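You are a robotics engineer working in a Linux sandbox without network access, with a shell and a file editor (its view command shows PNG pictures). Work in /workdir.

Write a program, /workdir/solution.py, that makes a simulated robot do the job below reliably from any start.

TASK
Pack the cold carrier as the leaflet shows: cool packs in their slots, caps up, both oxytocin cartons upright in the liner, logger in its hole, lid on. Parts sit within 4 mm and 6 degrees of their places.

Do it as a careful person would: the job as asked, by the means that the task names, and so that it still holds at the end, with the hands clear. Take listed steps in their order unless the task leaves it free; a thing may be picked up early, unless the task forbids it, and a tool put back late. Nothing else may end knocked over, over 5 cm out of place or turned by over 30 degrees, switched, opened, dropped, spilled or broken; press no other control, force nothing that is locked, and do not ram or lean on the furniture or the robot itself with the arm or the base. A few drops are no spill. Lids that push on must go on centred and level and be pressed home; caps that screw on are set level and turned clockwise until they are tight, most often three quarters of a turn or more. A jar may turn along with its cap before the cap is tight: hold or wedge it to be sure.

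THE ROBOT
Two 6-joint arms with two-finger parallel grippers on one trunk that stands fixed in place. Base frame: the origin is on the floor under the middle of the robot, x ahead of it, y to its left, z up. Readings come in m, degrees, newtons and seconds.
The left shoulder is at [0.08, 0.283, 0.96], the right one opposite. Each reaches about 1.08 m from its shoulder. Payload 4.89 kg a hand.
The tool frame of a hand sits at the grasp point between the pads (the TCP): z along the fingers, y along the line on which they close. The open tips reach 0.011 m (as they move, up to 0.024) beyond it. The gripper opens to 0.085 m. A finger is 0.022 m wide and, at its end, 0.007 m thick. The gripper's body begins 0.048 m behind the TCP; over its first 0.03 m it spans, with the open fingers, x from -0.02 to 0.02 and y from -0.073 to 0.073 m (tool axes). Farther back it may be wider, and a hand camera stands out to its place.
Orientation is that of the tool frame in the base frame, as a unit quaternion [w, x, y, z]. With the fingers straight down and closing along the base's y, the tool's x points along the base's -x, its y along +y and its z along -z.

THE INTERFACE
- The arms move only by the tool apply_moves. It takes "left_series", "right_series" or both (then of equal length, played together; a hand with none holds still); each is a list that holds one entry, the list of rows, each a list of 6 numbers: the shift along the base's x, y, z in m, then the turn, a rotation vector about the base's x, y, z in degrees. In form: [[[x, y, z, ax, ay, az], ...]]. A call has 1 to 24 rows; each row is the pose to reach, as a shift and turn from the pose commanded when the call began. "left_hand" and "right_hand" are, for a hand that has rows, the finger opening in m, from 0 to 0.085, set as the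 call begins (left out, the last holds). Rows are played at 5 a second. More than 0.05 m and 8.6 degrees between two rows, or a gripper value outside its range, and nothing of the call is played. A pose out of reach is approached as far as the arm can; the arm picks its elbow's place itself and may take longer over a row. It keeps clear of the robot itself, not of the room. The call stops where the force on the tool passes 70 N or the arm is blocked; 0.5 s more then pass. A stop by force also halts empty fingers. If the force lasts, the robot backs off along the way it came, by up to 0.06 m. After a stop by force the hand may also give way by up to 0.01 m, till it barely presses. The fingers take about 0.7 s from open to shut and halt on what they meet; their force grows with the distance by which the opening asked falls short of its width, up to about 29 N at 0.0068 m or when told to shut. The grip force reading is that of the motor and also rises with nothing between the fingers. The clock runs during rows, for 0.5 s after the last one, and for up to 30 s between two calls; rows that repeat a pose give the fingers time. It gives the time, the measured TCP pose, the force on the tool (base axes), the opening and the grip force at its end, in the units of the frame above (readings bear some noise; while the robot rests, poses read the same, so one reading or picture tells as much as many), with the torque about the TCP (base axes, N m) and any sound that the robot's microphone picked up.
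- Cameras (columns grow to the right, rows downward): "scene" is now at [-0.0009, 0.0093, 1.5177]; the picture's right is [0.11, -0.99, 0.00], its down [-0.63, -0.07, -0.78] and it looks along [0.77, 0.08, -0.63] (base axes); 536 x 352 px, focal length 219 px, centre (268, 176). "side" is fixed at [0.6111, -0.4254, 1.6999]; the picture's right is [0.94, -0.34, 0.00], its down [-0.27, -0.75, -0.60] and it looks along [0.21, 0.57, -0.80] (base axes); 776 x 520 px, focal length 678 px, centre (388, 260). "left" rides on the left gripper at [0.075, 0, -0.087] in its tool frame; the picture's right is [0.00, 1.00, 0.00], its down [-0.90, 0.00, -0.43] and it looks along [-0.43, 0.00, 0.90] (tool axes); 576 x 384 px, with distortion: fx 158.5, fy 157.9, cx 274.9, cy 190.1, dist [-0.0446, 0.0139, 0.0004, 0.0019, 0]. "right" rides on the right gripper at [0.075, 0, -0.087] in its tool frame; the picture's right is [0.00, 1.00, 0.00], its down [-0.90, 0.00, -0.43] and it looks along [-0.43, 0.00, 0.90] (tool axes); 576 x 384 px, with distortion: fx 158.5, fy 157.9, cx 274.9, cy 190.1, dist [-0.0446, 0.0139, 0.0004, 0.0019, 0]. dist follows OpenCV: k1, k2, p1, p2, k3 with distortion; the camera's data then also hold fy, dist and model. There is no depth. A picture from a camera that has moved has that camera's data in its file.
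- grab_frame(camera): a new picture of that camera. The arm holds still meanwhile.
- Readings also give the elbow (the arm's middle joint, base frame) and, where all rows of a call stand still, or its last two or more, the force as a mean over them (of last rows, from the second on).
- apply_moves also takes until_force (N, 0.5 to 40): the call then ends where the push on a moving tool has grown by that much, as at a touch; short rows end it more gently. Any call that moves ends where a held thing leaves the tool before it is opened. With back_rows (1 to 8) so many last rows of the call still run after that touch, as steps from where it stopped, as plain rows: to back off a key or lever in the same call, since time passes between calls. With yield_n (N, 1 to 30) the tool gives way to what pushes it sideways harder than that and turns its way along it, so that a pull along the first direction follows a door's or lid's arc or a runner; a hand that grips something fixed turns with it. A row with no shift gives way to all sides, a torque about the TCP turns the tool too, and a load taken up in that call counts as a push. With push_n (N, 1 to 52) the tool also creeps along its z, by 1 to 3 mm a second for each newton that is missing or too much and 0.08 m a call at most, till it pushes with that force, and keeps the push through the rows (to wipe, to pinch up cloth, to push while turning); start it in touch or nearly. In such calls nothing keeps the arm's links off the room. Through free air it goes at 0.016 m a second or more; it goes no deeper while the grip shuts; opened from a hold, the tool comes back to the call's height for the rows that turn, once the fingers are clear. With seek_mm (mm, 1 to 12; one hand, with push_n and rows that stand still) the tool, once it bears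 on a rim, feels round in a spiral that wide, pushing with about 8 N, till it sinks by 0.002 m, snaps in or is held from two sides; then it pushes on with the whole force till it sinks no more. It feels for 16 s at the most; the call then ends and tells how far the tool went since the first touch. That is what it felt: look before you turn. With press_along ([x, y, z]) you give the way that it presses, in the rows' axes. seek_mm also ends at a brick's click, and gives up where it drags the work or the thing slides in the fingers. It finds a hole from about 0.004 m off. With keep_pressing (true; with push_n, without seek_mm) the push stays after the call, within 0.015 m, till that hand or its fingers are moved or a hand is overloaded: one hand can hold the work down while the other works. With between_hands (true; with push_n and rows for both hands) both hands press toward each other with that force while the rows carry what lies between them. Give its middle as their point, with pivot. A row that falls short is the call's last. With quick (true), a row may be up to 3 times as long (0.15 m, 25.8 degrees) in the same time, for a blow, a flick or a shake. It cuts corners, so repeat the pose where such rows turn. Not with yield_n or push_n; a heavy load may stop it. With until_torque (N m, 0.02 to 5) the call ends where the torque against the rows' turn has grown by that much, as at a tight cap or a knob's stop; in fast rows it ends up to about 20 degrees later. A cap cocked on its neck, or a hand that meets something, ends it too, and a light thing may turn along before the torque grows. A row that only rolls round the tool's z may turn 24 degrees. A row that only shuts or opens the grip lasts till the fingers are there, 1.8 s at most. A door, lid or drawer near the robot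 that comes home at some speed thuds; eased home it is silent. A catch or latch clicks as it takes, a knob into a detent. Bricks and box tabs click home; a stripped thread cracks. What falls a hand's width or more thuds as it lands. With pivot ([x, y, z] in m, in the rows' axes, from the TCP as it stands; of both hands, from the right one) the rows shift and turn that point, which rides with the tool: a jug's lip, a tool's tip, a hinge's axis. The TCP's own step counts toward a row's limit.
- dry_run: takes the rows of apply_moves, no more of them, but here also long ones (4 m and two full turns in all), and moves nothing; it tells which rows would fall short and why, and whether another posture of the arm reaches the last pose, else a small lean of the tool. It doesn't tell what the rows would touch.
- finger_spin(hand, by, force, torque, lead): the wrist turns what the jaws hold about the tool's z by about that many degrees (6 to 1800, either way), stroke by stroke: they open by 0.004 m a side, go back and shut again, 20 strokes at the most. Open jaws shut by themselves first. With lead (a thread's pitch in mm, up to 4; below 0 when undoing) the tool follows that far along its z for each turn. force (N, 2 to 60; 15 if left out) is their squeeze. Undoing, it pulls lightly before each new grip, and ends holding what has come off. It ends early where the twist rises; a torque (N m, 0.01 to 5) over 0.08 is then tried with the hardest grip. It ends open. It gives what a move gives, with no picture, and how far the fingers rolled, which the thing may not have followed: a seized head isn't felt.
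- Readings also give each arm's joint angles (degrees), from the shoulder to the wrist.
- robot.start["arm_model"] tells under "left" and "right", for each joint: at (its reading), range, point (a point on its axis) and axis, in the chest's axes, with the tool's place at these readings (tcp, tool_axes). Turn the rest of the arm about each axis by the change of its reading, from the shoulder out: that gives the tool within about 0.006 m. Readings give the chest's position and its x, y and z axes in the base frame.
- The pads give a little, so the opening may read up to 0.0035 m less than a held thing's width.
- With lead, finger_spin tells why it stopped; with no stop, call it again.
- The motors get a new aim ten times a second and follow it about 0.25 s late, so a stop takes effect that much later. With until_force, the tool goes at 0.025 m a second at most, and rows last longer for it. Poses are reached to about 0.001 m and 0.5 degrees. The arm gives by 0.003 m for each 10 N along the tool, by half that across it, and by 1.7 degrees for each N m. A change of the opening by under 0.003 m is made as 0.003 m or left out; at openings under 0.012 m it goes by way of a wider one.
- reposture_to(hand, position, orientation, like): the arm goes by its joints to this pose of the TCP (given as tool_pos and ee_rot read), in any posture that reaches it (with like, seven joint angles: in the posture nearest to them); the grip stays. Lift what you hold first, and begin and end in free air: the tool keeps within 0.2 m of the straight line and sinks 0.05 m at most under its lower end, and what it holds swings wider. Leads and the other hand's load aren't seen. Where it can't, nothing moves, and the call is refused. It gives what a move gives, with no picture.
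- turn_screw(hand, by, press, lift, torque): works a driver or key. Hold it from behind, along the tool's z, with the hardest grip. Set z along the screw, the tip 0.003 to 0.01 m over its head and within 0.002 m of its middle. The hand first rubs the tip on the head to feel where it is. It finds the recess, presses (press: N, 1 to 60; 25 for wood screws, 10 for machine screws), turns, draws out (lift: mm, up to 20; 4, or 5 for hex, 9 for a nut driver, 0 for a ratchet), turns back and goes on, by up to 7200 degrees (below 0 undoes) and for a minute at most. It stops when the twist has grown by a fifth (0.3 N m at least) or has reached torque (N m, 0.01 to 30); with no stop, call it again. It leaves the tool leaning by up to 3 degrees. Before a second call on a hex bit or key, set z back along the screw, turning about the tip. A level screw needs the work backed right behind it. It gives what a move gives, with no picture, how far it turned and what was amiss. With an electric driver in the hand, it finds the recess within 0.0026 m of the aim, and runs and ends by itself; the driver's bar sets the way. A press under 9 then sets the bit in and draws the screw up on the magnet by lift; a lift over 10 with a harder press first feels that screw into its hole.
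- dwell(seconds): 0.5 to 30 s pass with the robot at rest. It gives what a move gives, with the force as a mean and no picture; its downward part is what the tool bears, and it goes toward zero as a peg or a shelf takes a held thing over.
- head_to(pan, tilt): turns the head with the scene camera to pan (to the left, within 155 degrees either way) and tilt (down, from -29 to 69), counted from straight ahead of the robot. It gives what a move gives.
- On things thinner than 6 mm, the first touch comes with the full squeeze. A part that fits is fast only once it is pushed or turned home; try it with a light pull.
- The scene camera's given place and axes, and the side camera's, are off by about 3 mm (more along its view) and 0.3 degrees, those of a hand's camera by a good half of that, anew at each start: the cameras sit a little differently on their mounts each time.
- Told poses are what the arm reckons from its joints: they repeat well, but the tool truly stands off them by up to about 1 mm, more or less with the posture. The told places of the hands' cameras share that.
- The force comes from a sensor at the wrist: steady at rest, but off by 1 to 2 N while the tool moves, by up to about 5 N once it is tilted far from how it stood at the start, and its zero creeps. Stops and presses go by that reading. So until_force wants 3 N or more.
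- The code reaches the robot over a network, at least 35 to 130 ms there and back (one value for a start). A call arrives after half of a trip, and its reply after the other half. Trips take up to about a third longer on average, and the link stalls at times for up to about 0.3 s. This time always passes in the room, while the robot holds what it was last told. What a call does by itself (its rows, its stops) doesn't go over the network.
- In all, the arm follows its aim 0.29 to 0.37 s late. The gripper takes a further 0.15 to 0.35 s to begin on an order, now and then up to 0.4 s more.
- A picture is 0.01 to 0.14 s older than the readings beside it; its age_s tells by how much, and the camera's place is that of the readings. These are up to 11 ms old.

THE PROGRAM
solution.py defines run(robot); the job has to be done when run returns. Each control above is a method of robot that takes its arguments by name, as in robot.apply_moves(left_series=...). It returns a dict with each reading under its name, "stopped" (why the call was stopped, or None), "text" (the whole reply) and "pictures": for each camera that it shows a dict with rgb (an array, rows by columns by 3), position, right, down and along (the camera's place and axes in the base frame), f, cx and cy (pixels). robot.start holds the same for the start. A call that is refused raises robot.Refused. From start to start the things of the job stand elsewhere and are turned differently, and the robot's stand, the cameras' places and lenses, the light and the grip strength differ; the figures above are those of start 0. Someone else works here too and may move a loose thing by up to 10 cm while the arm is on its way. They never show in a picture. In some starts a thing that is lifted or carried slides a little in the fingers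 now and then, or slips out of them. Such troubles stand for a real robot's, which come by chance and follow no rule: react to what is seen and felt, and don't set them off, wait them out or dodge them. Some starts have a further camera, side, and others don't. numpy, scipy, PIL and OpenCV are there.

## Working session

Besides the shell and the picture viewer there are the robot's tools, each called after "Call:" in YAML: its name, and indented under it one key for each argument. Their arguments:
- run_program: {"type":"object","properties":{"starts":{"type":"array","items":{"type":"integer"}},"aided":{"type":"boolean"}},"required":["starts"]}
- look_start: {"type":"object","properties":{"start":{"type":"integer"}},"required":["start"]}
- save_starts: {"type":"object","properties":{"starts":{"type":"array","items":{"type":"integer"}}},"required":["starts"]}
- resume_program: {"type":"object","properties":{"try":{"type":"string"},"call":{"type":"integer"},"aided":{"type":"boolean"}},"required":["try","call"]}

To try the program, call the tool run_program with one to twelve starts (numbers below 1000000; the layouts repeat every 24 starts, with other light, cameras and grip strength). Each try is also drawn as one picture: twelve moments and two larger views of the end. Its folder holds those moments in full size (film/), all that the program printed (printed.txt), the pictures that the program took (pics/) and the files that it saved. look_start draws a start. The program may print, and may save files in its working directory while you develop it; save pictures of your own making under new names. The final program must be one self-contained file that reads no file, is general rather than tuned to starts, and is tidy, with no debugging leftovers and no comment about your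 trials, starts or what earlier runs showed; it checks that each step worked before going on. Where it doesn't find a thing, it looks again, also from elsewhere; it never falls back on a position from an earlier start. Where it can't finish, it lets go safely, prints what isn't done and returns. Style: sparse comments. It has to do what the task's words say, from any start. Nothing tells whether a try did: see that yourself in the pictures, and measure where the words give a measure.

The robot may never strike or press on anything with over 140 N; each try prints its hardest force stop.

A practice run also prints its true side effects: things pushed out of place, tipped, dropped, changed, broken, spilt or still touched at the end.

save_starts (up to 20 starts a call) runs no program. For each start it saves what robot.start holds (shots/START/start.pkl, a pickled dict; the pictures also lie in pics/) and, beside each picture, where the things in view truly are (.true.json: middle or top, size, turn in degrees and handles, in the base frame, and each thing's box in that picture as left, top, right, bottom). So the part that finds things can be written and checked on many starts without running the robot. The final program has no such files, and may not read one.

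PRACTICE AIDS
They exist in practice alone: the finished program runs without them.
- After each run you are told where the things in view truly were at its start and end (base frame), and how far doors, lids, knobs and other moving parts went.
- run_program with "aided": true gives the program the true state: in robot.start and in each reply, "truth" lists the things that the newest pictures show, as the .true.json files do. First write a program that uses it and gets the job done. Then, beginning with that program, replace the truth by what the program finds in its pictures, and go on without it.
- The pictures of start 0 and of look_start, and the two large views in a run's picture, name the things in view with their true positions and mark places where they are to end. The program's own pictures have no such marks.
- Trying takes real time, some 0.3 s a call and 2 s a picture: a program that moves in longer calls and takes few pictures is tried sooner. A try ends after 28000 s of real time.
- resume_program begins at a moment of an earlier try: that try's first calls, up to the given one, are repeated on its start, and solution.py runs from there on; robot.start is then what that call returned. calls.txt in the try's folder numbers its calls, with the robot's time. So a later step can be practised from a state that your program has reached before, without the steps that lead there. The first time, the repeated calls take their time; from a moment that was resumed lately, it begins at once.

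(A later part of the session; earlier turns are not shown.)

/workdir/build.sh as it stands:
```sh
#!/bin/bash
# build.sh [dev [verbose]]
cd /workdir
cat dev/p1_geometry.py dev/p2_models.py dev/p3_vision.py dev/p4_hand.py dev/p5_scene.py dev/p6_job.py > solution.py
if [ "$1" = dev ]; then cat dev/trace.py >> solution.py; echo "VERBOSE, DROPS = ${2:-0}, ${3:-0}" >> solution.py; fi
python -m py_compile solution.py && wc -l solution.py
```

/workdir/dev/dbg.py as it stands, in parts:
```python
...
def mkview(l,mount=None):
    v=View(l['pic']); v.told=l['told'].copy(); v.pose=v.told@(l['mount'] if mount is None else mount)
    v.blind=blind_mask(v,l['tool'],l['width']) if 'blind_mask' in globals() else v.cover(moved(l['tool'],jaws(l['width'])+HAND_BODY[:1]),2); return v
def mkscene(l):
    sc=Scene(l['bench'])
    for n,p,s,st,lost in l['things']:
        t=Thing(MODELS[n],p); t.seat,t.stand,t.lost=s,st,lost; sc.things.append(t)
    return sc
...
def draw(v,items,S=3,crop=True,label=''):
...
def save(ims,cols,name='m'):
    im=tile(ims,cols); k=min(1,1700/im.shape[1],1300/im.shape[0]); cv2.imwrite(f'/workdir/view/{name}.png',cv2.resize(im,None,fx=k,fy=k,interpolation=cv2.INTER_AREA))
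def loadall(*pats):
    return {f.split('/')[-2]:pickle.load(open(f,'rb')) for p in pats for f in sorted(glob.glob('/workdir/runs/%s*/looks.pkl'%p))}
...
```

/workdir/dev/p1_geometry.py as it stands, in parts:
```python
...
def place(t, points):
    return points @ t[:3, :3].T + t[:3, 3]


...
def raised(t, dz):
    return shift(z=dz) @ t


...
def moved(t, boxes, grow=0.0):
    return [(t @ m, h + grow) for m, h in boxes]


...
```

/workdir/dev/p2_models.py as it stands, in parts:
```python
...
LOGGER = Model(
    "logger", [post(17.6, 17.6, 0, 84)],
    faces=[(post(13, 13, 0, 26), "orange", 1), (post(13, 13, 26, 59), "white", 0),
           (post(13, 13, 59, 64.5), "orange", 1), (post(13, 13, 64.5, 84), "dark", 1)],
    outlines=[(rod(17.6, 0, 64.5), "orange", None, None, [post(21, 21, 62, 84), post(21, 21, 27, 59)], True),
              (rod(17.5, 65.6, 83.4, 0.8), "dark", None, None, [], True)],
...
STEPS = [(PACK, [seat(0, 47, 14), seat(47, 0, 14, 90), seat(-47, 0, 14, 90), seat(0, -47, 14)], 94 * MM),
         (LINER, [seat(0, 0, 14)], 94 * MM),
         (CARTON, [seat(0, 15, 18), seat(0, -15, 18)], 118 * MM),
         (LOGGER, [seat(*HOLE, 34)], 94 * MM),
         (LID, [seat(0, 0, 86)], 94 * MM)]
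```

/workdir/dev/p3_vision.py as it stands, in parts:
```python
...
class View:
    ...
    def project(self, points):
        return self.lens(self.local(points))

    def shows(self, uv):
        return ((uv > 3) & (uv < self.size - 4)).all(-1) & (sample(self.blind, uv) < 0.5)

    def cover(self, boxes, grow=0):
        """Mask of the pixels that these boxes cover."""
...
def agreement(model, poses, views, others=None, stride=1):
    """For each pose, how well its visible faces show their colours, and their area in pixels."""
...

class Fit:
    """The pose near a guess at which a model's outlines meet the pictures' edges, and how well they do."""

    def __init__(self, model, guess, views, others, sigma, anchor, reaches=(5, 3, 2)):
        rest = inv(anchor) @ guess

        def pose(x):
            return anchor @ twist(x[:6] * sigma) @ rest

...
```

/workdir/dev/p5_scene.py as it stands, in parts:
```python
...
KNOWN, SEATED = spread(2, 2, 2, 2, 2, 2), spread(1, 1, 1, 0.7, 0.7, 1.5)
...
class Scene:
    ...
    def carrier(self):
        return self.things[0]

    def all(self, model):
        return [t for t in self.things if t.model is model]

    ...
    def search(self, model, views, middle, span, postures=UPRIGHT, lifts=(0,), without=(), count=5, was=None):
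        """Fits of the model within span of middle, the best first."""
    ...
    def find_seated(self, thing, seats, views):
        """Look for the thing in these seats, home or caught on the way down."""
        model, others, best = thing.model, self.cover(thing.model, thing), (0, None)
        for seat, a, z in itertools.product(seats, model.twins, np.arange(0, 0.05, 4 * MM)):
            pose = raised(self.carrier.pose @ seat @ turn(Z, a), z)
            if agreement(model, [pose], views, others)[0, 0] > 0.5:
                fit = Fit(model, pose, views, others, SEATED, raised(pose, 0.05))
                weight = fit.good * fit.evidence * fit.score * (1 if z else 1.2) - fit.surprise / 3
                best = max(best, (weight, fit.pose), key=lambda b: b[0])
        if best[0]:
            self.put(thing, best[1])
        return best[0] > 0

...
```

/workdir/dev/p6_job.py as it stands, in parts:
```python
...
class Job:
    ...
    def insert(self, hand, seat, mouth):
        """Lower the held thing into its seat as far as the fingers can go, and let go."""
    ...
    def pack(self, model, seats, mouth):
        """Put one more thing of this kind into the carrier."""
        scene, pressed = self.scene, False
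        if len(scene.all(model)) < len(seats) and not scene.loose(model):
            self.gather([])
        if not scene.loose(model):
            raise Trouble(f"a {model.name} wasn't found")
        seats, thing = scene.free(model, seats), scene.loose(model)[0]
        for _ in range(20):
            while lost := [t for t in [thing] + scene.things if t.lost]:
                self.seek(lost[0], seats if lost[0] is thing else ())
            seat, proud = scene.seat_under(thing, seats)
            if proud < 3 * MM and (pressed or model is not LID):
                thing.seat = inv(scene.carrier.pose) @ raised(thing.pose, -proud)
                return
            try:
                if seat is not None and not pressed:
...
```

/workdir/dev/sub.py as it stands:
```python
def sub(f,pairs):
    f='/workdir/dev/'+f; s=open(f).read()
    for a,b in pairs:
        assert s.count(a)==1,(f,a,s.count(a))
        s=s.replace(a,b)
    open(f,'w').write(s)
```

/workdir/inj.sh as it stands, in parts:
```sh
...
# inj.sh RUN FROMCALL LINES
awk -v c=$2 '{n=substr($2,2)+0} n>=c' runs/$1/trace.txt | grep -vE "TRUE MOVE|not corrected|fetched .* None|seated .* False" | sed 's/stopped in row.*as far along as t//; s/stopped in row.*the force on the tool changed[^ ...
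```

```bash
cd /workdir && grep -H "left the tool" runs/0*/trace.txt | sed 's/trace.txt//; s/stopped in row/row/; s/: the held.*one//' | cut -c1-150
```

```text
runs/013_start4/:  374 #197    STOP right row 9 (right hand) F [0.3, 0.2, -0.7] w 0.0612 z 1.0531 heard: thud
runs/013_start7/:   91 #43    STOP left row 5 (left hand) F [-0.4, 0.1, -0.4] w 0.0551 z 1.0179 
runs/013_start7/:  231 #126    STOP left row 5 (left hand) F [0.0, 0.2, -0.2] w 0.0562 z 1.0217 
runs/014_start13/:  217 #109    STOP left row 6 (left hand) F [-0.3, 1.1, -0.4] w 0.0569 z 1.037 
runs/014_start13/:  329 #165    STOP right row 9 (right hand) F [0.3, 0.3, 0.6] w 0.0484 z 1.0844 heard: thud
runs/014_start13/:  534 #234    STOP right row 9 (right hand) F [0.6, 1.5, 1.0] w 0.0452 z 1.0845 heard: thud
runs/014_start13/:  771 #322    STOP right row 7 (right hand) F [-1.6, -0.3, -0.8] w 0.0612 z 1.0342 
runs/015_start21/:  256 #128    STOP right row 11 (right hand) F [0.4, 0.1, 0.3] w 0.0475 z 1.0864 heard: thud
runs/015_start21/:  405 #195    STOP right row 5 (right hand) F [0.4, 0.9, -0.1] w 0.0611 z 1.0103 
runs/015_start3/:   92 #41    STOP left row 5 (left hand) F [-0.4, 0.6, 0.4] w 0.0551 z 1.0184 
runs/015_start3/:  120 #56    STOP left row 5 (left hand) F [-0.3, 0.0, 0.5] w 0.0551 z 1.0269 
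runs/015_start3/:  429 #219    STOP right row 9 (right hand) F [2.3, 0.5, 0.6] w 0.0612 z 1.0566 
runs/016_start26/:  392 #179    STOP left row 5 (left hand) F [-0.5, -0.9, -0.9] w 0.0607 z 1.0016 
runs/016_start30/:  321 #133    STOP left row 1 (left hand) F [1.0, 0.3, 0.9] w 0.0112 z 1.0299 
runs/018_start27/:  320 #133    STOP left row 5 (left hand) F [-0.2, 0.2, -0.7] w 0.0551 z 1.0274 
runs/018_start27/:  424 #176    STOP right row 6 (right hand) F [-0.1, -0.2, -0.4] w 0.0572 z 1.0284 
runs/020_start31/:   90 #41    STOP left row 5 (left hand) F [0.0, -0.5, 0.6] w 0.0552 z 1.023 
runs/020_start31/:  301 #151    STOP right row 7 (right hand) F [0.1, 0.4, -1.8] w 0.0573 z 1.0294 
runs/020_start31/:  377 #187    STOP right row 5 (right hand) F [0.4, 0.1, -0.2] w 0.0461 z 1.0986 heard: thud
```

```bash
cd /workdir && for k in logger "cool pack" liner carton lid; do echo $k; grep -h "seated $k True" runs/01[5-9]*/trace.txt runs/02*/trace.txt | grep -o "fill [0-9.]* sup [0-9.]* n [0-9]*" | awk '{printf "%.2f(%s/%s/%s)\n",$2*$4,$2,$4,$6}' | sort -n | head -9 | tr '\n' ' '; echo; done
cat > /tmp/v.py <<'EOF'
exec(open('/workdir/dev/dbg.py').read())
ims=[]
for name,(a,b) in {'020_start37':(207,215),'020_start34':(176,188)}.items():
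  for l in loadall(name)[name]:
    if a<=l['call']<=b and l['held'] is None:
        sc=mkscene(l); v=mkview(l); th=sc.all(LOGGER)[0]; p=sc.carrier.pose@STEPS[3][1][0]
        f=Fit(LOGGER,p,[v],sc.cover(LOGGER,th),SEATED,raised(p,0.05))
        ims.append(cv2.resize(draw(v,[(LOGGER,f.pose,sc.cover(LOGGER,th))],S=10,label='%.2f %.2f %d'%(f.fill,f.support,f.edges)),(400,400)))
save(ims,4)
EOF
python /tmp/v.py
```

```text
logger
0.43(0.69/0.63/46) 0.51(0.87/0.59/17) 0.51(0.87/0.59/17) 0.53(0.89/0.59/16) 0.53(0.89/0.59/16) 0.56(0.86/0.65/17) 0.56(0.91/0.61/17) 0.57(0.79/0.72/18) 0.60(0.89/0.67/18) 
cool pack
0.54(0.62/0.87/93) 0.54(0.63/0.86/19) 0.55(0.57/0.96/51) 0.55(0.62/0.89/96) 0.55(0.63/0.87/93) 0.55(0.88/0.63/19) 0.56(0.62/0.90/98) 0.57(0.62/0.92/100) 0.70(0.75/0.94/16) 
liner
0.85(0.85/1.00/61) 0.89(0.89/1.00/62) 0.90(0.90/1.00/59) 0.91(0.91/1.00/37) 0.93(0.93/1.00/36) 0.93(0.93/1.00/60) 0.93(0.94/0.99/73) 0.94(0.94/1.00/60) 0.96(0.96/1.00/62) 
carton
0.47(0.77/0.61/14) 0.67(0.84/0.80/8) 0.68(0.82/0.83/10) 0.69(0.70/0.98/63) 0.74(0.74/1.00/6) 0.74(0.83/0.89/8) 0.74(0.83/0.89/8) 0.75(0.84/0.89/8) 0.76(0.76/1.00/46) 
lid
0.72(0.94/0.77/156) 0.72(0.94/0.77/165) 0.73(0.94/0.78/162) 0.73(0.94/0.78/164) 0.74(0.94/0.79/165) 0.81(0.94/0.86/160) 0.87(0.94/0.93/175) 0.88(0.94/0.94/169) 0.89(0.94/0.95/176) Traceback (most recent call last):
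  File "/tmp/v.py", line 8, in <module>
    ims.append(cv2.resize(draw(v,[(LOGGER,f.pose,sc.cover(LOGGER,th))],S=10,label='%.2f %.2f %d'%(f.fill,f.support,f.edges)),(400,400)))
                          ~~~~^^^^^^^^^^^^^^^^^^^^^^^^^^^^^^^^^^^^^^^^^^^^^^^^^^^^^^^^^^^^^^^^^^^^^^^^^^^^^^^^^^^^^^^^^^^^^^
  File "<string>", line 30, in draw
cv2.error: OpenCV(4.12.0) :-1: error: (-5:Bad argument) in function 'putText'
> Overload resolution failed:
>  - Layout of the output array img is incompatible with cv::Mat
>  - Expected Ptr<cv::UMat> for argument 'img'
```

View /workdir/view/m.png

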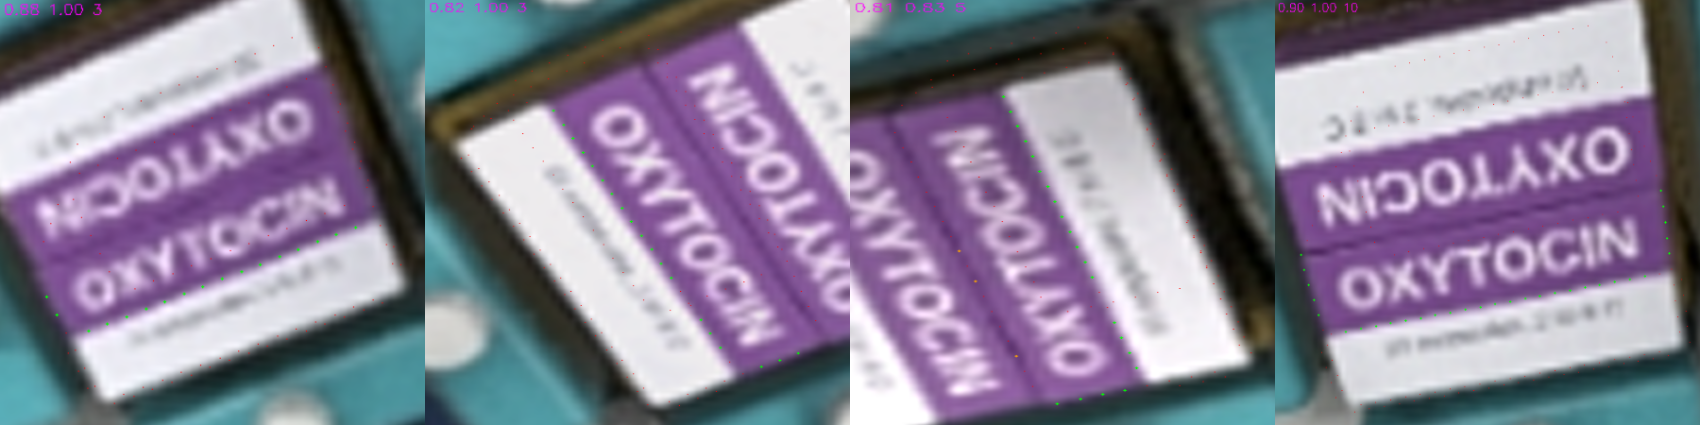

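```bash
cd /workdir && cat > /tmp/v.py <<'EOF'
exec(open('/workdir/dev/dbg.py').read())
import re
ims=[]
sel={'020_start37':(207,215)}
for f in sorted(glob.glob('/workdir/runs/01[5-9]*/trace.txt')):
    m=re.search(r'#(\d+) seated logger True.*sup (0\.[5-7]\d)',open(f).read())
    if m: sel[f.split('/')[-2]]=(int(m[1]),)*2
for name,(a,b) in list(sel.items())[:10]:
  for l in loadall(name)[name]:
    if a<=l['call']<=b and l['held'] is None:
        sc=mkscene(l); v=mkview(l); th=sc.all(LOGGER)[0]; p=sc.carrier.pose@STEPS[3][1][0]
        if not v.shows(v.project(place(p,np.array([[0,0,.08]]))))[0]: continue
        f=Fit(LOGGER,p,[v],sc.cover(LOGGER,th),SEATED,raised(p,0.05))
        ims.append(cv2.resize(draw(v,[(LOGGER,f.pose,sc.cover(LOGGER,th))],S=8,label='%.2f %.2f %d %s'%(f.fill,f.support,f.edges,name)),(400,400)))
save(ims,4)
EOF
python /tmp/v.py
```

```text
(no output)
```

View /workdir/view/m.png

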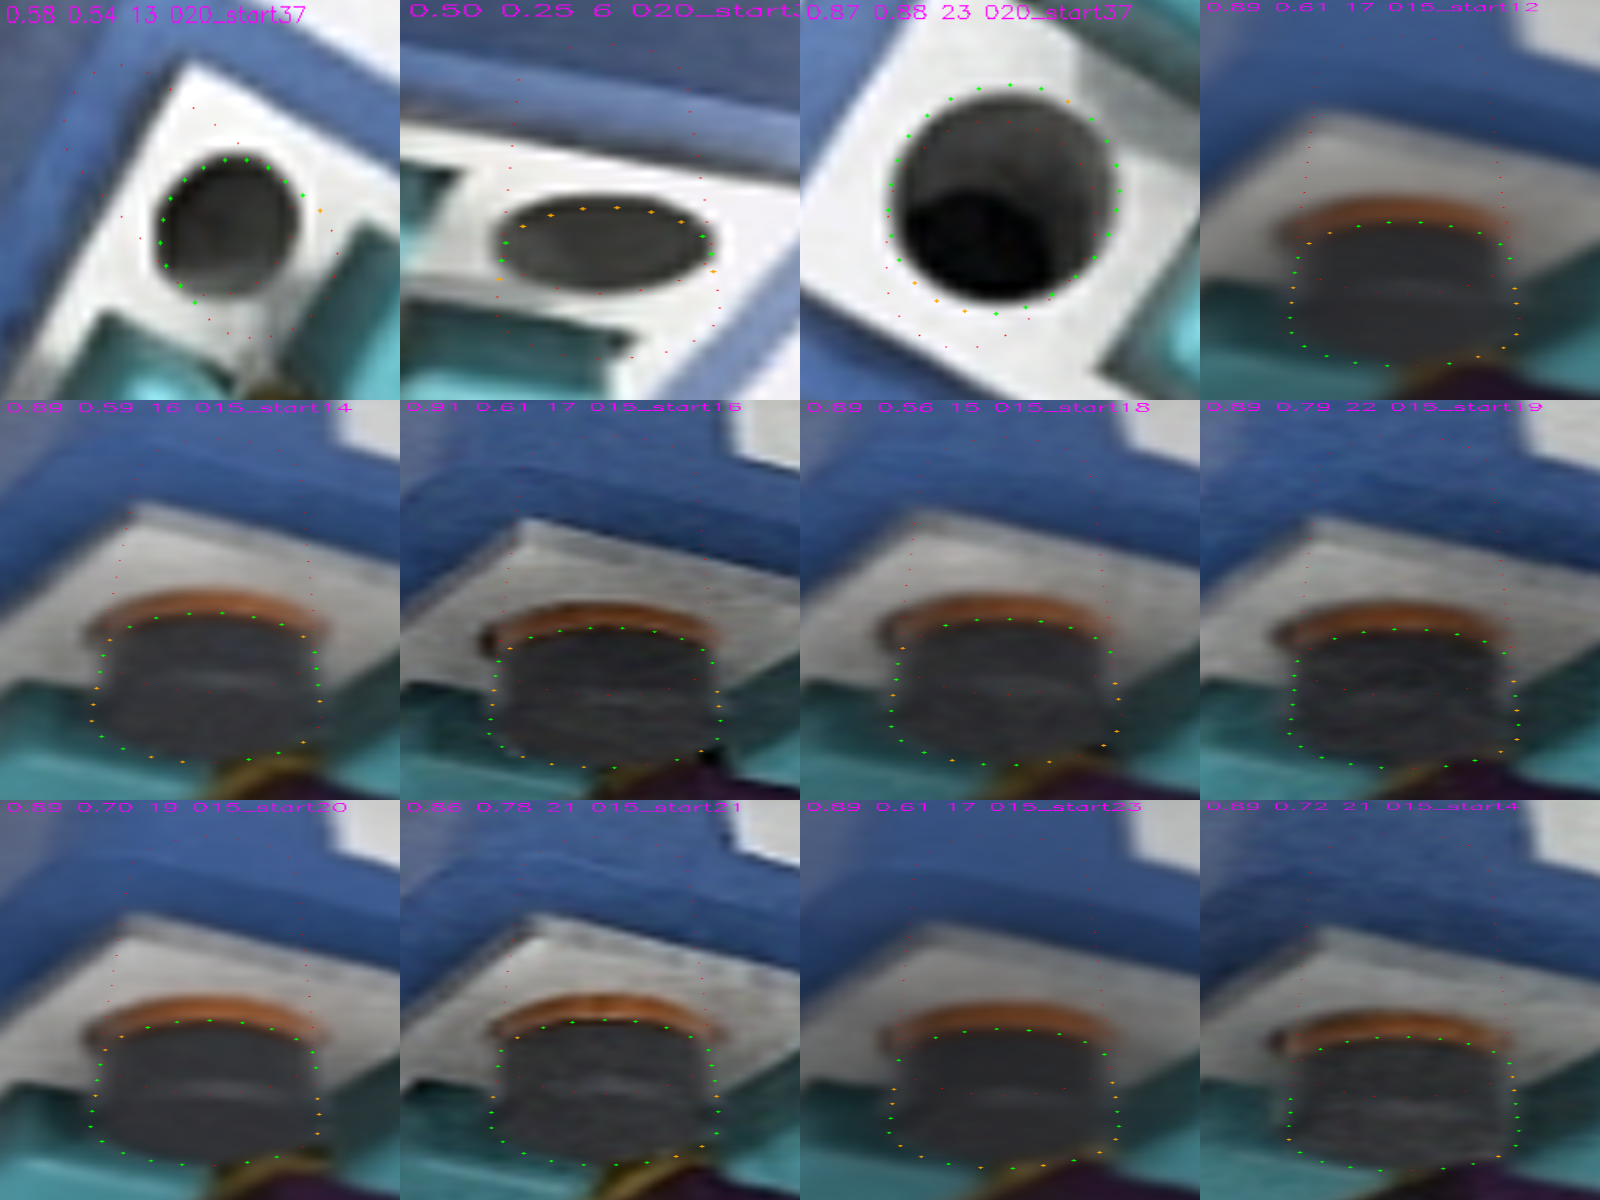

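```bash
cd /workdir && python - <<'EOF'
import sys; sys.path.insert(0,'/workdir/dev')
from sub import sub
sub('p5_scene.py',[("""            if agreement(model, [pose], views, others)[0, 0] > 0.5:
""","""            if agreement(model, [pose], views, others)[0, 0] > 0.5 and tint(model, pose, views) > 6:
""")])
sub('p3_vision.py',[("""class Fit:""",'''def tint(model, pose, views):
    """How many pixels within the model's outline show its own colour."""
    return sum((view.cover(moved(pose, model.solids)) * view.maps[model.colour]).sum() for view in views)


class Fit:''')])
EOF
cat > /tmp/v.py <<'EOF'
exec(open('/workdir/dev/dbg.py').read())
import re
for f in sorted(glob.glob('/workdir/runs/01[5-9]*/trace.txt')+glob.glob('/workdir/runs/02*/trace.txt')):
    m=re.search(r'#(\d+) seated logger True',open(f).read()); name=f.split('/')[-2]
    if not m: continue
    out=[]
    for l in loadall(name)[name]:
        if l['things'] and (int(m[1])-9<=l['call']<=int(m[1])+4) and l['held'] is None:
            sc=mkscene(l); v=mkview(l); p=sc.carrier.pose@STEPS[3][1][0]; th=sc.all(LOGGER)[0]
            out.append('%.0f:%s'%(tint(LOGGER,p,[v]),sc.find_seated(th,STEPS[3][1],[v])))
    print(name,out)
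EOF
python /tmp/v.py; grep -A2 "release logger" runs/01[5-9]*/trace.txt | grep -c "seated logger False"
```

```text
015_start0 ['18:True', '0:False']
015_start12 ['46:True', '0:False']
015_start14 ['36:True', '0:False']
015_start16 ['59:True', '0:False']
015_start18 ['46:True', '0:False']
015_start19 ['55:True', '0:False']
015_start20 ['51:True', '0:False']
015_start21 ['55:True', '0:False']
015_start23 ['57:True', '0:False']
015_start3 ['38:True', '0:False']
015_start4 ['62:True', '0:False']
017_start10 ['67:True', '0:False']
018_start22 ['13:True', '0:False']
019_start27 ['34:True']
019_start29 ['39:True', '0:False']
019_start32 ['23:True', '0:False']
020_start33 ['8:True', '0:False']
020_start34 ['67:True', '0:False']
020_start36 ['46:True', '0:False']
020_start37 ['0:False', '0:False', '0:False', '0:False']
0
```

```bash
cd /workdir && sed -i 's/tint(model, pose, views) > 6/tint(model, pose, views) > 3/' dev/p5_scene.py && sed -i 's/for _ in range(20):/for _ in range(14):/' dev/p6_job.py && ./build.sh dev 1 0; cp -r dev dev_bak_020; df -h /workdir | tail -1
```

```text
1791 solution.py
/dev/vda        252G  7.2G   75G   9% /
```

Call:
run_program:
  starts: [38,39,40,41,42,43,44,45,46,47,48,49]
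  aided: true

```text
start 38: the program ran to its end; ended at 451 s after 216 calls; force stops 0; side effects: none; picture: runs/021_start38/film.png
truly, at the start (base frame, m): cold carrier middle [0.75, 0.054, 0.897], turned -79.0 degrees; cool pack middle [0.792, 0.236, 0.907], turned -83.0 degrees; cool pack middle [0.843, 0.242, 0.907], turned -83.0 degrees; cool pack middle [0.895, 0.248, 0.907], turned -83.0 degrees; cool pack middle [0.946, 0.255, 0.907], turned -83.0 degrees; liner cup middle [0.71, -0.095, 0.893], turned -85.0 degrees; purple oxytocin carton middle [0.695, -0.172, 0.9], turned -20.0 degrees; purple oxytocin carton middle [0.787, -0.081, 0.9], turned -98.0 degrees; temperature logger middle [0.881, 0.129, 0.896], turned -94.0 degrees; carrier lid middle [0.93, -0.07, 0.886], turned -90.0 degrees
truly, at the end (base frame, m): cold carrier middle [0.751, 0.054, 0.897], turned -79.0 degrees; cool pack middle [0.705, 0.046, 0.917], turned -80.0 degrees; cool pack middle [0.741, 0.1, 0.917], turned -171.0 degrees; cool pack middle [0.797, 0.064, 0.917], turned -79.0 degrees; cool pack middle [0.76, 0.008, 0.917], turned -168.0 degrees; liner cup middle [0.751, 0.055, 0.907], turned 11.0 degrees; purple oxytocin carton middle [0.737, 0.052, 0.918], turned -79.0 degrees; purple oxytocin carton middle [0.767, 0.057, 0.918], turned -79.0 degrees; temperature logger middle [0.713, -0.002, 0.926], turned -39.0 degrees; carrier lid middle [0.75, 0.054, 0.972], turned -79.0 degrees
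Trying again: the fingers met something above the liner

start 39: the program ran to its end; ended at 414 s after 210 calls; force stops 0; side effects: none; picture: runs/021_start39/film.png
truly, at the start (base frame, m): cold carrier middle [0.769, 0.044, 0.897], turned -88.0 degrees; cool pack middle [0.722, 0.21, 0.907], turned -92.0 degrees; cool pack middle [0.774, 0.208, 0.907], turned -92.0 degrees; cool pack middle [0.826, 0.206, 0.907], turned -92.0 degrees; cool pack middle [0.878, 0.204, 0.907], turned -92.0 degrees; liner cup middle [0.712, -0.095, 0.893], turned -89.0 degrees; purple oxytocin carton middle [0.712, -0.181, 0.9], turned -10.0 degrees; purple oxytocin carton middle [0.822, -0.109, 0.9], turned -103.0 degrees; temperature logger middle [0.956, 0.138, 0.896], turned -75.0 degrees; carrier lid middle [0.941, -0.08, 0.886], turned -89.0 degrees; cool pack stand middle [0.8, 0.207, 0.862], turned -92.0 degrees
truly, at the end (base frame, m): cold carrier middle [0.769, 0.044, 0.897], turned -88.0 degrees; cool pack middle [0.722, 0.043, 0.917], turned -89.0 degrees; cool pack middle [0.768, 0.091, 0.917], turned -178.0 degrees; cool pack middle [0.816, 0.047, 0.917], turned -88.0 degrees; cool pack middle [0.771, -0.003, 0.917], turned -179.0 degrees; liner cup middle [0.769, 0.045, 0.907], turned -89.0 degrees; purple oxytocin carton middle [0.754, 0.044, 0.918], turned -88.0 degrees; purple oxytocin carton middle [0.783, 0.045, 0.918], turned -88.0 degrees; temperature logger middle [0.721, -0.006, 0.926], turned -35.0 degrees; carrier lid middle [0.768, 0.044, 0.972], turned -88.0 degrees
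Trying again: the lid isn't between the fingers

start 40: the program ran to its end; ended at 400 s after 197 calls; force stops 0; side effects: none; picture: runs/021_start40/film.png
truly, at the start (base frame, m): cold carrier middle [0.76, 0.068, 0.897], turned -93.0 degrees; cool pack middle [0.743, 0.238, 0.907], turned -90.0 degrees; cool pack middle [0.795, 0.238, 0.907], turned -90.0 degrees; cool pack middle [0.847, 0.238, 0.907], turned -90.0 degrees; cool pack middle [0.899, 0.237, 0.907], turned -90.0 degrees; liner cup middle [0.698, -0.089, 0.893], turned -85.0 degrees; purple oxytocin carton middle [0.711, -0.171, 0.9], turned -10.0 degrees; purple oxytocin carton middle [0.799, -0.077, 0.9], turned -68.0 degrees; temperature logger middle [0.925, 0.115, 0.896], turned -94.0 degrees; carrier lid middle [0.93, -0.07, 0.886], turned -90.0 degrees
truly, at the end (base frame, m): cold carrier middle [0.76, 0.068, 0.897], turned -93.0 degrees; cool pack middle [0.713, 0.071, 0.917], turned -93.0 degrees; cool pack middle [0.763, 0.115, 0.917], turned 177.0 degrees; cool pack middle [0.807, 0.066, 0.917], turned -92.0 degrees; cool pack middle [0.758, 0.021, 0.917], turned 178.0 degrees; liner cup middle [0.76, 0.068, 0.907], turned -2.0 degrees; purple oxytocin carton middle [0.746, 0.068, 0.918], turned -92.0 degrees; purple oxytocin carton middle [0.775, 0.067, 0.918], turned -93.0 degrees; temperature logger middle [0.71, 0.022, 0.926], turned -136.0 degrees; carrier lid middle [0.76, 0.068, 0.972], turned -93.0 degrees

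start 41: the program ran to its end; ended at 400 s after 200 calls; force stops 0; side effects: none; picture: runs/021_start41/film.png
truly, at the start (base frame, m): cold carrier middle [0.775, 0.062, 0.897], turned -90.0 degrees; cool pack middle [0.706, 0.203, 0.907], turned -89.0 degrees; cool pack middle [0.758, 0.204, 0.907], turned -89.0 degrees; cool pack middle [0.81, 0.204, 0.907], turned -89.0 degrees; cool pack middle [0.862, 0.205, 0.907], turned -89.0 degrees; liner cup middle [0.728, -0.079, 0.893], turned -99.0 degrees; purple oxytocin carton middle [0.755, -0.177, 0.9], turned -22.0 degrees; purple oxytocin carton middle [0.819, -0.077, 0.9], turned -97.0 degrees; temperature logger middle [0.964, 0.046, 0.896], turned -96.0 degrees; carrier lid middle [0.937, -0.075, 0.886], turned -87.0 degrees
truly, at the end (base frame, m): cold carrier middle [0.775, 0.062, 0.897], turned -90.0 degrees; cool pack middle [0.729, 0.063, 0.917], turned -91.0 degrees; cool pack middle [0.775, 0.109, 0.917], turned -180.0 degrees; cool pack middle [0.822, 0.062, 0.917], turned -90.0 degrees; cool pack middle [0.776, 0.015, 0.917], turned 180.0 degrees; liner cup middle [0.775, 0.062, 0.907], turned -90.0 degrees; purple oxytocin carton middle [0.76, 0.061, 0.918], turned -90.0 degrees; purple oxytocin carton middle [0.789, 0.062, 0.918], turned -91.0 degrees; temperature logger middle [0.726, 0.013, 0.926], turned -43.0 degrees; carrier lid middle [0.775, 0.062, 0.972], turned -90.0 degrees

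start 42: the program ran to its end; ended at 406 s after 201 calls; force stops 0; side effects: none; picture: runs/021_start42/film.png
truly, at the start (base frame, m): cold carrier middle [0.751, 0.044, 0.897], turned -93.0 degrees; cool pack middle [0.7, 0.212, 0.907], turned -88.0 degrees; cool pack middle [0.752, 0.214, 0.907], turned -88.0 degrees; cool pack middle [0.804, 0.215, 0.907], turned -88.0 degrees; cool pack middle [0.856, 0.217, 0.907], turned -88.0 degrees; liner cup middle [0.701, -0.085, 0.893], turned -89.0 degrees; purple oxytocin carton middle [0.77, -0.175, 0.9], turned 6.0 degrees; purple oxytocin carton middle [0.851, -0.133, 0.9], turned -104.0 degrees; temperature logger middle [0.93, 0.176, 0.896], turned -108.0 degrees; carrier lid middle [0.935, 0.004, 0.886], turned -103.0 degrees; cool pack stand middle [0.778, 0.215, 0.862], turned -88.0 degrees
truly, at the end (base frame, m): cold carrier middle [0.751, 0.044, 0.897], turned -93.0 degrees; cool pack middle [0.704, 0.047, 0.917], turned -94.0 degrees; cool pack middle [0.754, 0.091, 0.917], turned 177.0 degrees; cool pack middle [0.749, -0.003, 0.917], turned 177.0 degrees; cool pack middle [0.798, 0.042, 0.917], turned -93.0 degrees; liner cup middle [0.75, 0.044, 0.907], turned -4.0 degrees; purple oxytocin carton middle [0.736, 0.044, 0.918], turned -92.0 degrees; purple oxytocin carton middle [0.765, 0.044, 0.918], turned -93.0 degrees; temperature logger middle [0.7, -0.002, 0.926], turned -77.0 degrees; carrier lid middle [0.752, 0.045, 0.972], turned -93.0 degrees

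start 43: the program ran to its end; ended at 395 s after 197 calls; force stops 0; side effects: none; picture: runs/021_start43/film.png
truly, at the start (base frame, m): cold carrier middle [0.758, 0.054, 0.897], turned -96.0 degrees; cool pack middle [0.696, 0.223, 0.907], turned -98.0 degrees; cool pack middle [0.747, 0.215, 0.907], turned -98.0 degrees; cool pack middle [0.799, 0.208, 0.907], turned -98.0 degrees; cool pack middle [0.85, 0.201, 0.907], turned -98.0 degrees; liner cup middle [0.715, -0.095, 0.893], turned -95.0 degrees; purple oxytocin carton middle [0.724, -0.161, 0.9], turned -2.0 degrees; purple oxytocin carton middle [0.816, -0.118, 0.9], turned -90.0 degrees; temperature logger middle [0.941, 0.111, 0.896], turned -91.0 degrees; carrier lid middle [0.93, -0.07, 0.886], turned -90.0 degrees; cool pack stand middle [0.773, 0.212, 0.862], turned -98.0 degrees
truly, at the end (base frame, m): cold carrier middle [0.759, 0.053, 0.897], turned -96.0 degrees; cool pack middle [0.713, 0.059, 0.917], turned -96.0 degrees; cool pack middle [0.764, 0.1, 0.917], turned 174.0 degrees; cool pack middle [0.754, 0.007, 0.917], turned 174.0 degrees; cool pack middle [0.805, 0.048, 0.917], turned -96.0 degrees; liner cup middle [0.758, 0.053, 0.907], turned -6.0 degrees; purple oxytocin carton middle [0.743, 0.056, 0.918], turned -96.0 degrees; purple oxytocin carton middle [0.772, 0.052, 0.918], turned -96.0 degrees; temperature logger middle [0.705, 0.01, 0.926], turned -45.0 degrees; carrier lid middle [0.758, 0.053, 0.972], turned -96.0 degrees

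start 44: the program ran to its end; ended at 408 s after 196 calls; force stops 0; side effects: none; picture: runs/021_start44/film.png
truly, at the start (base frame, m): cold carrier middle [0.748, 0.068, 0.897], turned -75.0 degrees; cool pack middle [0.756, 0.262, 0.907], turned -94.0 degrees; cool pack middle [0.807, 0.258, 0.907], turned -94.0 degrees; cool pack middle [0.859, 0.254, 0.907], turned -94.0 degrees; cool pack middle [0.911, 0.25, 0.907], turned -94.0 degrees; liner cup middle [0.727, -0.083, 0.893], turned -101.0 degrees; purple oxytocin carton middle [0.793, -0.183, 0.9], turned -12.0 degrees; purple oxytocin carton middle [0.805, -0.099, 0.9], turned -87.0 degrees; temperature logger middle [0.888, 0.086, 0.896], turned -89.0 degrees; carrier lid middle [0.92, -0.114, 0.886], turned -89.0 degrees
truly, at the end (base frame, m): cold carrier middle [0.747, 0.067, 0.897], turned -75.0 degrees; cool pack middle [0.792, 0.08, 0.917], turned -76.0 degrees; cool pack middle [0.702, 0.056, 0.917], turned -75.0 degrees; cool pack middle [0.76, 0.023, 0.917], turned -165.0 degrees; cool pack middle [0.735, 0.112, 0.917], turned -165.0 degrees; liner cup middle [0.747, 0.067, 0.907], turned -164.0 degrees; purple oxytocin carton middle [0.734, 0.062, 0.918], turned -74.0 degrees; purple oxytocin carton middle [0.762, 0.072, 0.918], turned -75.0 degrees; temperature logger middle [0.713, 0.008, 0.926], turned -23.0 degrees; carrier lid middle [0.747, 0.067, 0.972], turned -75.0 degrees

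start 45: the program ran to its end; ended at 489 s after 234 calls; force stops 0; side effects: none; picture: runs/021_start45/film.png
truly, at the start (base frame, m): cold carrier middle [0.758, 0.051, 0.897], turned -87.0 degrees; cool pack middle [0.692, 0.236, 0.907], turned -99.0 degrees; cool pack middle [0.743, 0.228, 0.907], turned -99.0 degrees; cool pack middle [0.794, 0.22, 0.907], turned -99.0 degrees; cool pack middle [0.846, 0.212, 0.907], turned -99.0 degrees; liner cup middle [0.718, -0.091, 0.893], turned -82.0 degrees; purple oxytocin carton middle [0.726, -0.171, 0.9], turned 27.0 degrees; purple oxytocin carton middle [0.871, -0.003, 0.9], turned -91.0 degrees; temperature logger middle [0.93, 0.212, 0.896], turned -105.0 degrees; carrier lid middle [0.914, -0.135, 0.886], turned -90.0 degrees; cool pack stand middle [0.769, 0.224, 0.862], turned -99.0 degrees
truly, at the end (base frame, m): cold carrier middle [0.758, 0.051, 0.897], turned -87.0 degrees; cool pack middle [0.711, 0.049, 0.917], turned -88.0 degrees; cool pack middle [0.756, 0.099, 0.917], turned -178.0 degrees; cool pack middle [0.762, 0.004, 0.917], turned -177.0 degrees; cool pack middle [0.805, 0.054, 0.917], turned -88.0 degrees; liner cup middle [0.758, 0.051, 0.907], turned 3.0 degrees; purple oxytocin carton middle [0.743, 0.05, 0.918], turned -87.0 degrees; purple oxytocin carton middle [0.772, 0.05, 0.918], turned -87.0 degrees; temperature logger middle [0.712, 0.001, 0.926], turned -157.0 degrees; carrier lid middle [0.759, 0.052, 0.972], turned -87.0 degrees; cool pack stand middle [0.769, 0.224, 0.862], turned -99.0 degrees
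Trying again: the lid has left the fingers
Trying again: the lid has left the fingers

start 46: the program ran to its end; ended at 390 s after 195 calls; force stops 0; side effects: none; picture: runs/021_start46/film.png
truly, at the start (base frame, m): cold carrier middle [0.747, 0.07, 0.897], turned -102.0 degrees; cool pack middle [0.709, 0.252, 0.907], turned -89.0 degrees; cool pack middle [0.761, 0.252, 0.907], turned -89.0 degrees; cool pack middle [0.813, 0.253, 0.907], turned -89.0 degrees; cool pack middle [0.865, 0.253, 0.907], turned -89.0 degrees; liner cup middle [0.707, -0.09, 0.893], turned -73.0 degrees; purple oxytocin carton middle [0.76, -0.169, 0.9], turned 2.0 degrees; purple oxytocin carton middle [0.793, -0.078, 0.9], turned -104.0 degrees; temperature logger middle [0.88, 0.052, 0.896], turned -95.0 degrees; carrier lid middle [0.933, -0.078, 0.886], turned -98.0 degrees; cool pack stand middle [0.787, 0.252, 0.862], turned -89.0 degrees
truly, at the end (base frame, m): cold carrier middle [0.747, 0.07, 0.897], turned -102.0 degrees; cool pack middle [0.702, 0.081, 0.917], turned -103.0 degrees; cool pack middle [0.737, 0.024, 0.917], turned 168.0 degrees; cool pack middle [0.758, 0.117, 0.917], turned 167.0 degrees; cool pack middle [0.793, 0.06, 0.917], turned -103.0 degrees; liner cup middle [0.747, 0.071, 0.907], turned -102.0 degrees; purple oxytocin carton middle [0.732, 0.074, 0.918], turned -102.0 degrees; purple oxytocin carton middle [0.761, 0.069, 0.918], turned -103.0 degrees; temperature logger middle [0.689, 0.034, 0.926], turned -55.0 degrees; carrier lid middle [0.747, 0.07, 0.972], turned -102.0 degrees; cool pack stand middle [0.787, 0.252, 0.862], turned -89.0 degrees

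start 47: the program ran to its end; ended at 484 s after 242 calls; force stops 0; side effects: none; picture: runs/021_start47/film.png
truly, at the start (base frame, m): cold carrier middle [0.805, 0.088, 0.897], turned -92.0 degrees; cool pack middle [0.741, 0.259, 0.907], turned -97.0 degrees; cool pack middle [0.793, 0.253, 0.907], turned -97.0 degrees; cool pack middle [0.845, 0.246, 0.907], turned -97.0 degrees; cool pack middle [0.896, 0.24, 0.907], turned -97.0 degrees; liner cup middle [0.69, -0.04, 0.893], turned -95.0 degrees; purple oxytocin carton middle [0.707, -0.178, 0.9], turned -13.0 degrees; purple oxytocin carton middle [0.773, -0.127, 0.9], turned -102.0 degrees; temperature logger middle [0.944, 0.049, 0.896], turned -67.0 degrees; carrier lid middle [0.922, -0.1, 0.886], turned -88.0 degrees
truly, at the end (base frame, m): cold carrier middle [0.805, 0.088, 0.897], turned -92.0 degrees; cool pack middle [0.759, 0.09, 0.917], turned -92.0 degrees; cool pack middle [0.807, 0.134, 0.917], turned 178.0 degrees; cool pack middle [0.853, 0.087, 0.917], turned -91.0 degrees; cool pack middle [0.805, 0.041, 0.917], turned 178.0 degrees; liner cup middle [0.806, 0.088, 0.907], turned 179.0 degrees; purple oxytocin carton middle [0.791, 0.089, 0.918], turned -92.0 degrees; purple oxytocin carton middle [0.819, 0.089, 0.918], turned -92.0 degrees; temperature logger middle [0.755, 0.041, 0.926], turned -106.0 degrees; carrier lid middle [0.805, 0.088, 0.972], turned -92.0 degrees
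Trying again: the cool pack has left the fingers
Trying again: the cool pack has left the fingers
Trying again: the lid has left the fingers

start 48: the program ran to its end; ended at 404 s after 200 calls; force stops 0; side effects: none; picture: runs/021_start48/film.png
truly, at the start (base frame, m): cold carrier middle [0.738, 0.085, 0.897], turned -84.0 degrees; cool pack middle [0.703, 0.244, 0.907], turned -90.0 degrees; cool pack middle [0.755, 0.243, 0.907], turned -90.0 degrees; cool pack middle [0.807, 0.243, 0.907], turned -90.0 degrees; cool pack middle [0.859, 0.243, 0.907], turned -90.0 degrees; liner cup middle [0.723, -0.078, 0.893], turned -67.0 degrees; purple oxytocin carton middle [0.797, -0.17, 0.9], turned 2.0 degrees; purple oxytocin carton middle [0.815, -0.085, 0.9], turned -87.0 degrees; temperature logger middle [0.919, 0.125, 0.896], turned -118.0 degrees; carrier lid middle [0.932, -0.071, 0.886], turned -92.0 degrees; cool pack stand middle [0.781, 0.243, 0.862], turned -90.0 degrees
truly, at the end (base frame, m): cold carrier middle [0.738, 0.085, 0.897], turned -84.0 degrees; cool pack middle [0.786, 0.09, 0.917], turned -84.0 degrees; cool pack middle [0.691, 0.08, 0.917], turned -84.0 degrees; cool pack middle [0.744, 0.038, 0.917], turned -175.0 degrees; cool pack middle [0.734, 0.131, 0.917], turned -174.0 degrees; liner cup middle [0.737, 0.085, 0.907], turned 6.0 degrees; purple oxytocin carton middle [0.723, 0.082, 0.918], turned -84.0 degrees; purple oxytocin carton middle [0.752, 0.086, 0.918], turned -84.0 degrees; temperature logger middle [0.694, 0.032, 0.926], turned -57.0 degrees; carrier lid middle [0.738, 0.084, 0.972], turned -84.0 degrees; cool pack stand middle [0.781, 0.243, 0.862], turned -90.0 degrees

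start 49: the program ran to its end; ended at 409 s after 198 calls; force stops 0; side effects: none; picture: runs/021_start49/film.png
truly, at the start (base frame, m): cold carrier middle [0.758, 0.058, 0.897], turned -84.0 degrees; cool pack middle [0.713, 0.252, 0.907], turned -102.0 degrees; cool pack middle [0.764, 0.241, 0.907], turned -102.0 degrees; cool pack middle [0.815, 0.23, 0.907], turned -102.0 degrees; cool pack middle [0.866, 0.219, 0.907], turned -102.0 degrees; liner cup middle [0.712, -0.087, 0.893], turned -100.0 degrees; purple oxytocin carton middle [0.699, -0.192, 0.9], turned 3.0 degrees; purple oxytocin carton middle [0.788, -0.101, 0.9], turned -79.0 degrees; temperature logger middle [0.951, 0.152, 0.896], turned -72.0 degrees; carrier lid middle [0.932, -0.079, 0.886], turned -88.0 degrees; cool pack stand middle [0.789, 0.236, 0.862], turned -102.0 degrees
truly, at the end (base frame, m): cold carrier middle [0.758, 0.058, 0.897], turned -84.0 degrees; cool pack middle [0.712, 0.052, 0.917], turned -84.0 degrees; cool pack middle [0.752, 0.104, 0.917], turned -174.0 degrees; cool pack middle [0.805, 0.063, 0.917], turned -84.0 degrees; cool pack middle [0.763, 0.011, 0.917], turned -174.0 degrees; liner cup middle [0.758, 0.058, 0.907], turned -84.0 degrees; purple oxytocin carton middle [0.744, 0.056, 0.918], turned -83.0 degrees; purple oxytocin carton middle [0.774, 0.059, 0.918], turned -83.0 degrees; temperature logger middle [0.716, 0.004, 0.926], turned -125.0 degrees; carrier lid middle [0.758, 0.057, 0.972], turned -84.0 degrees
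```

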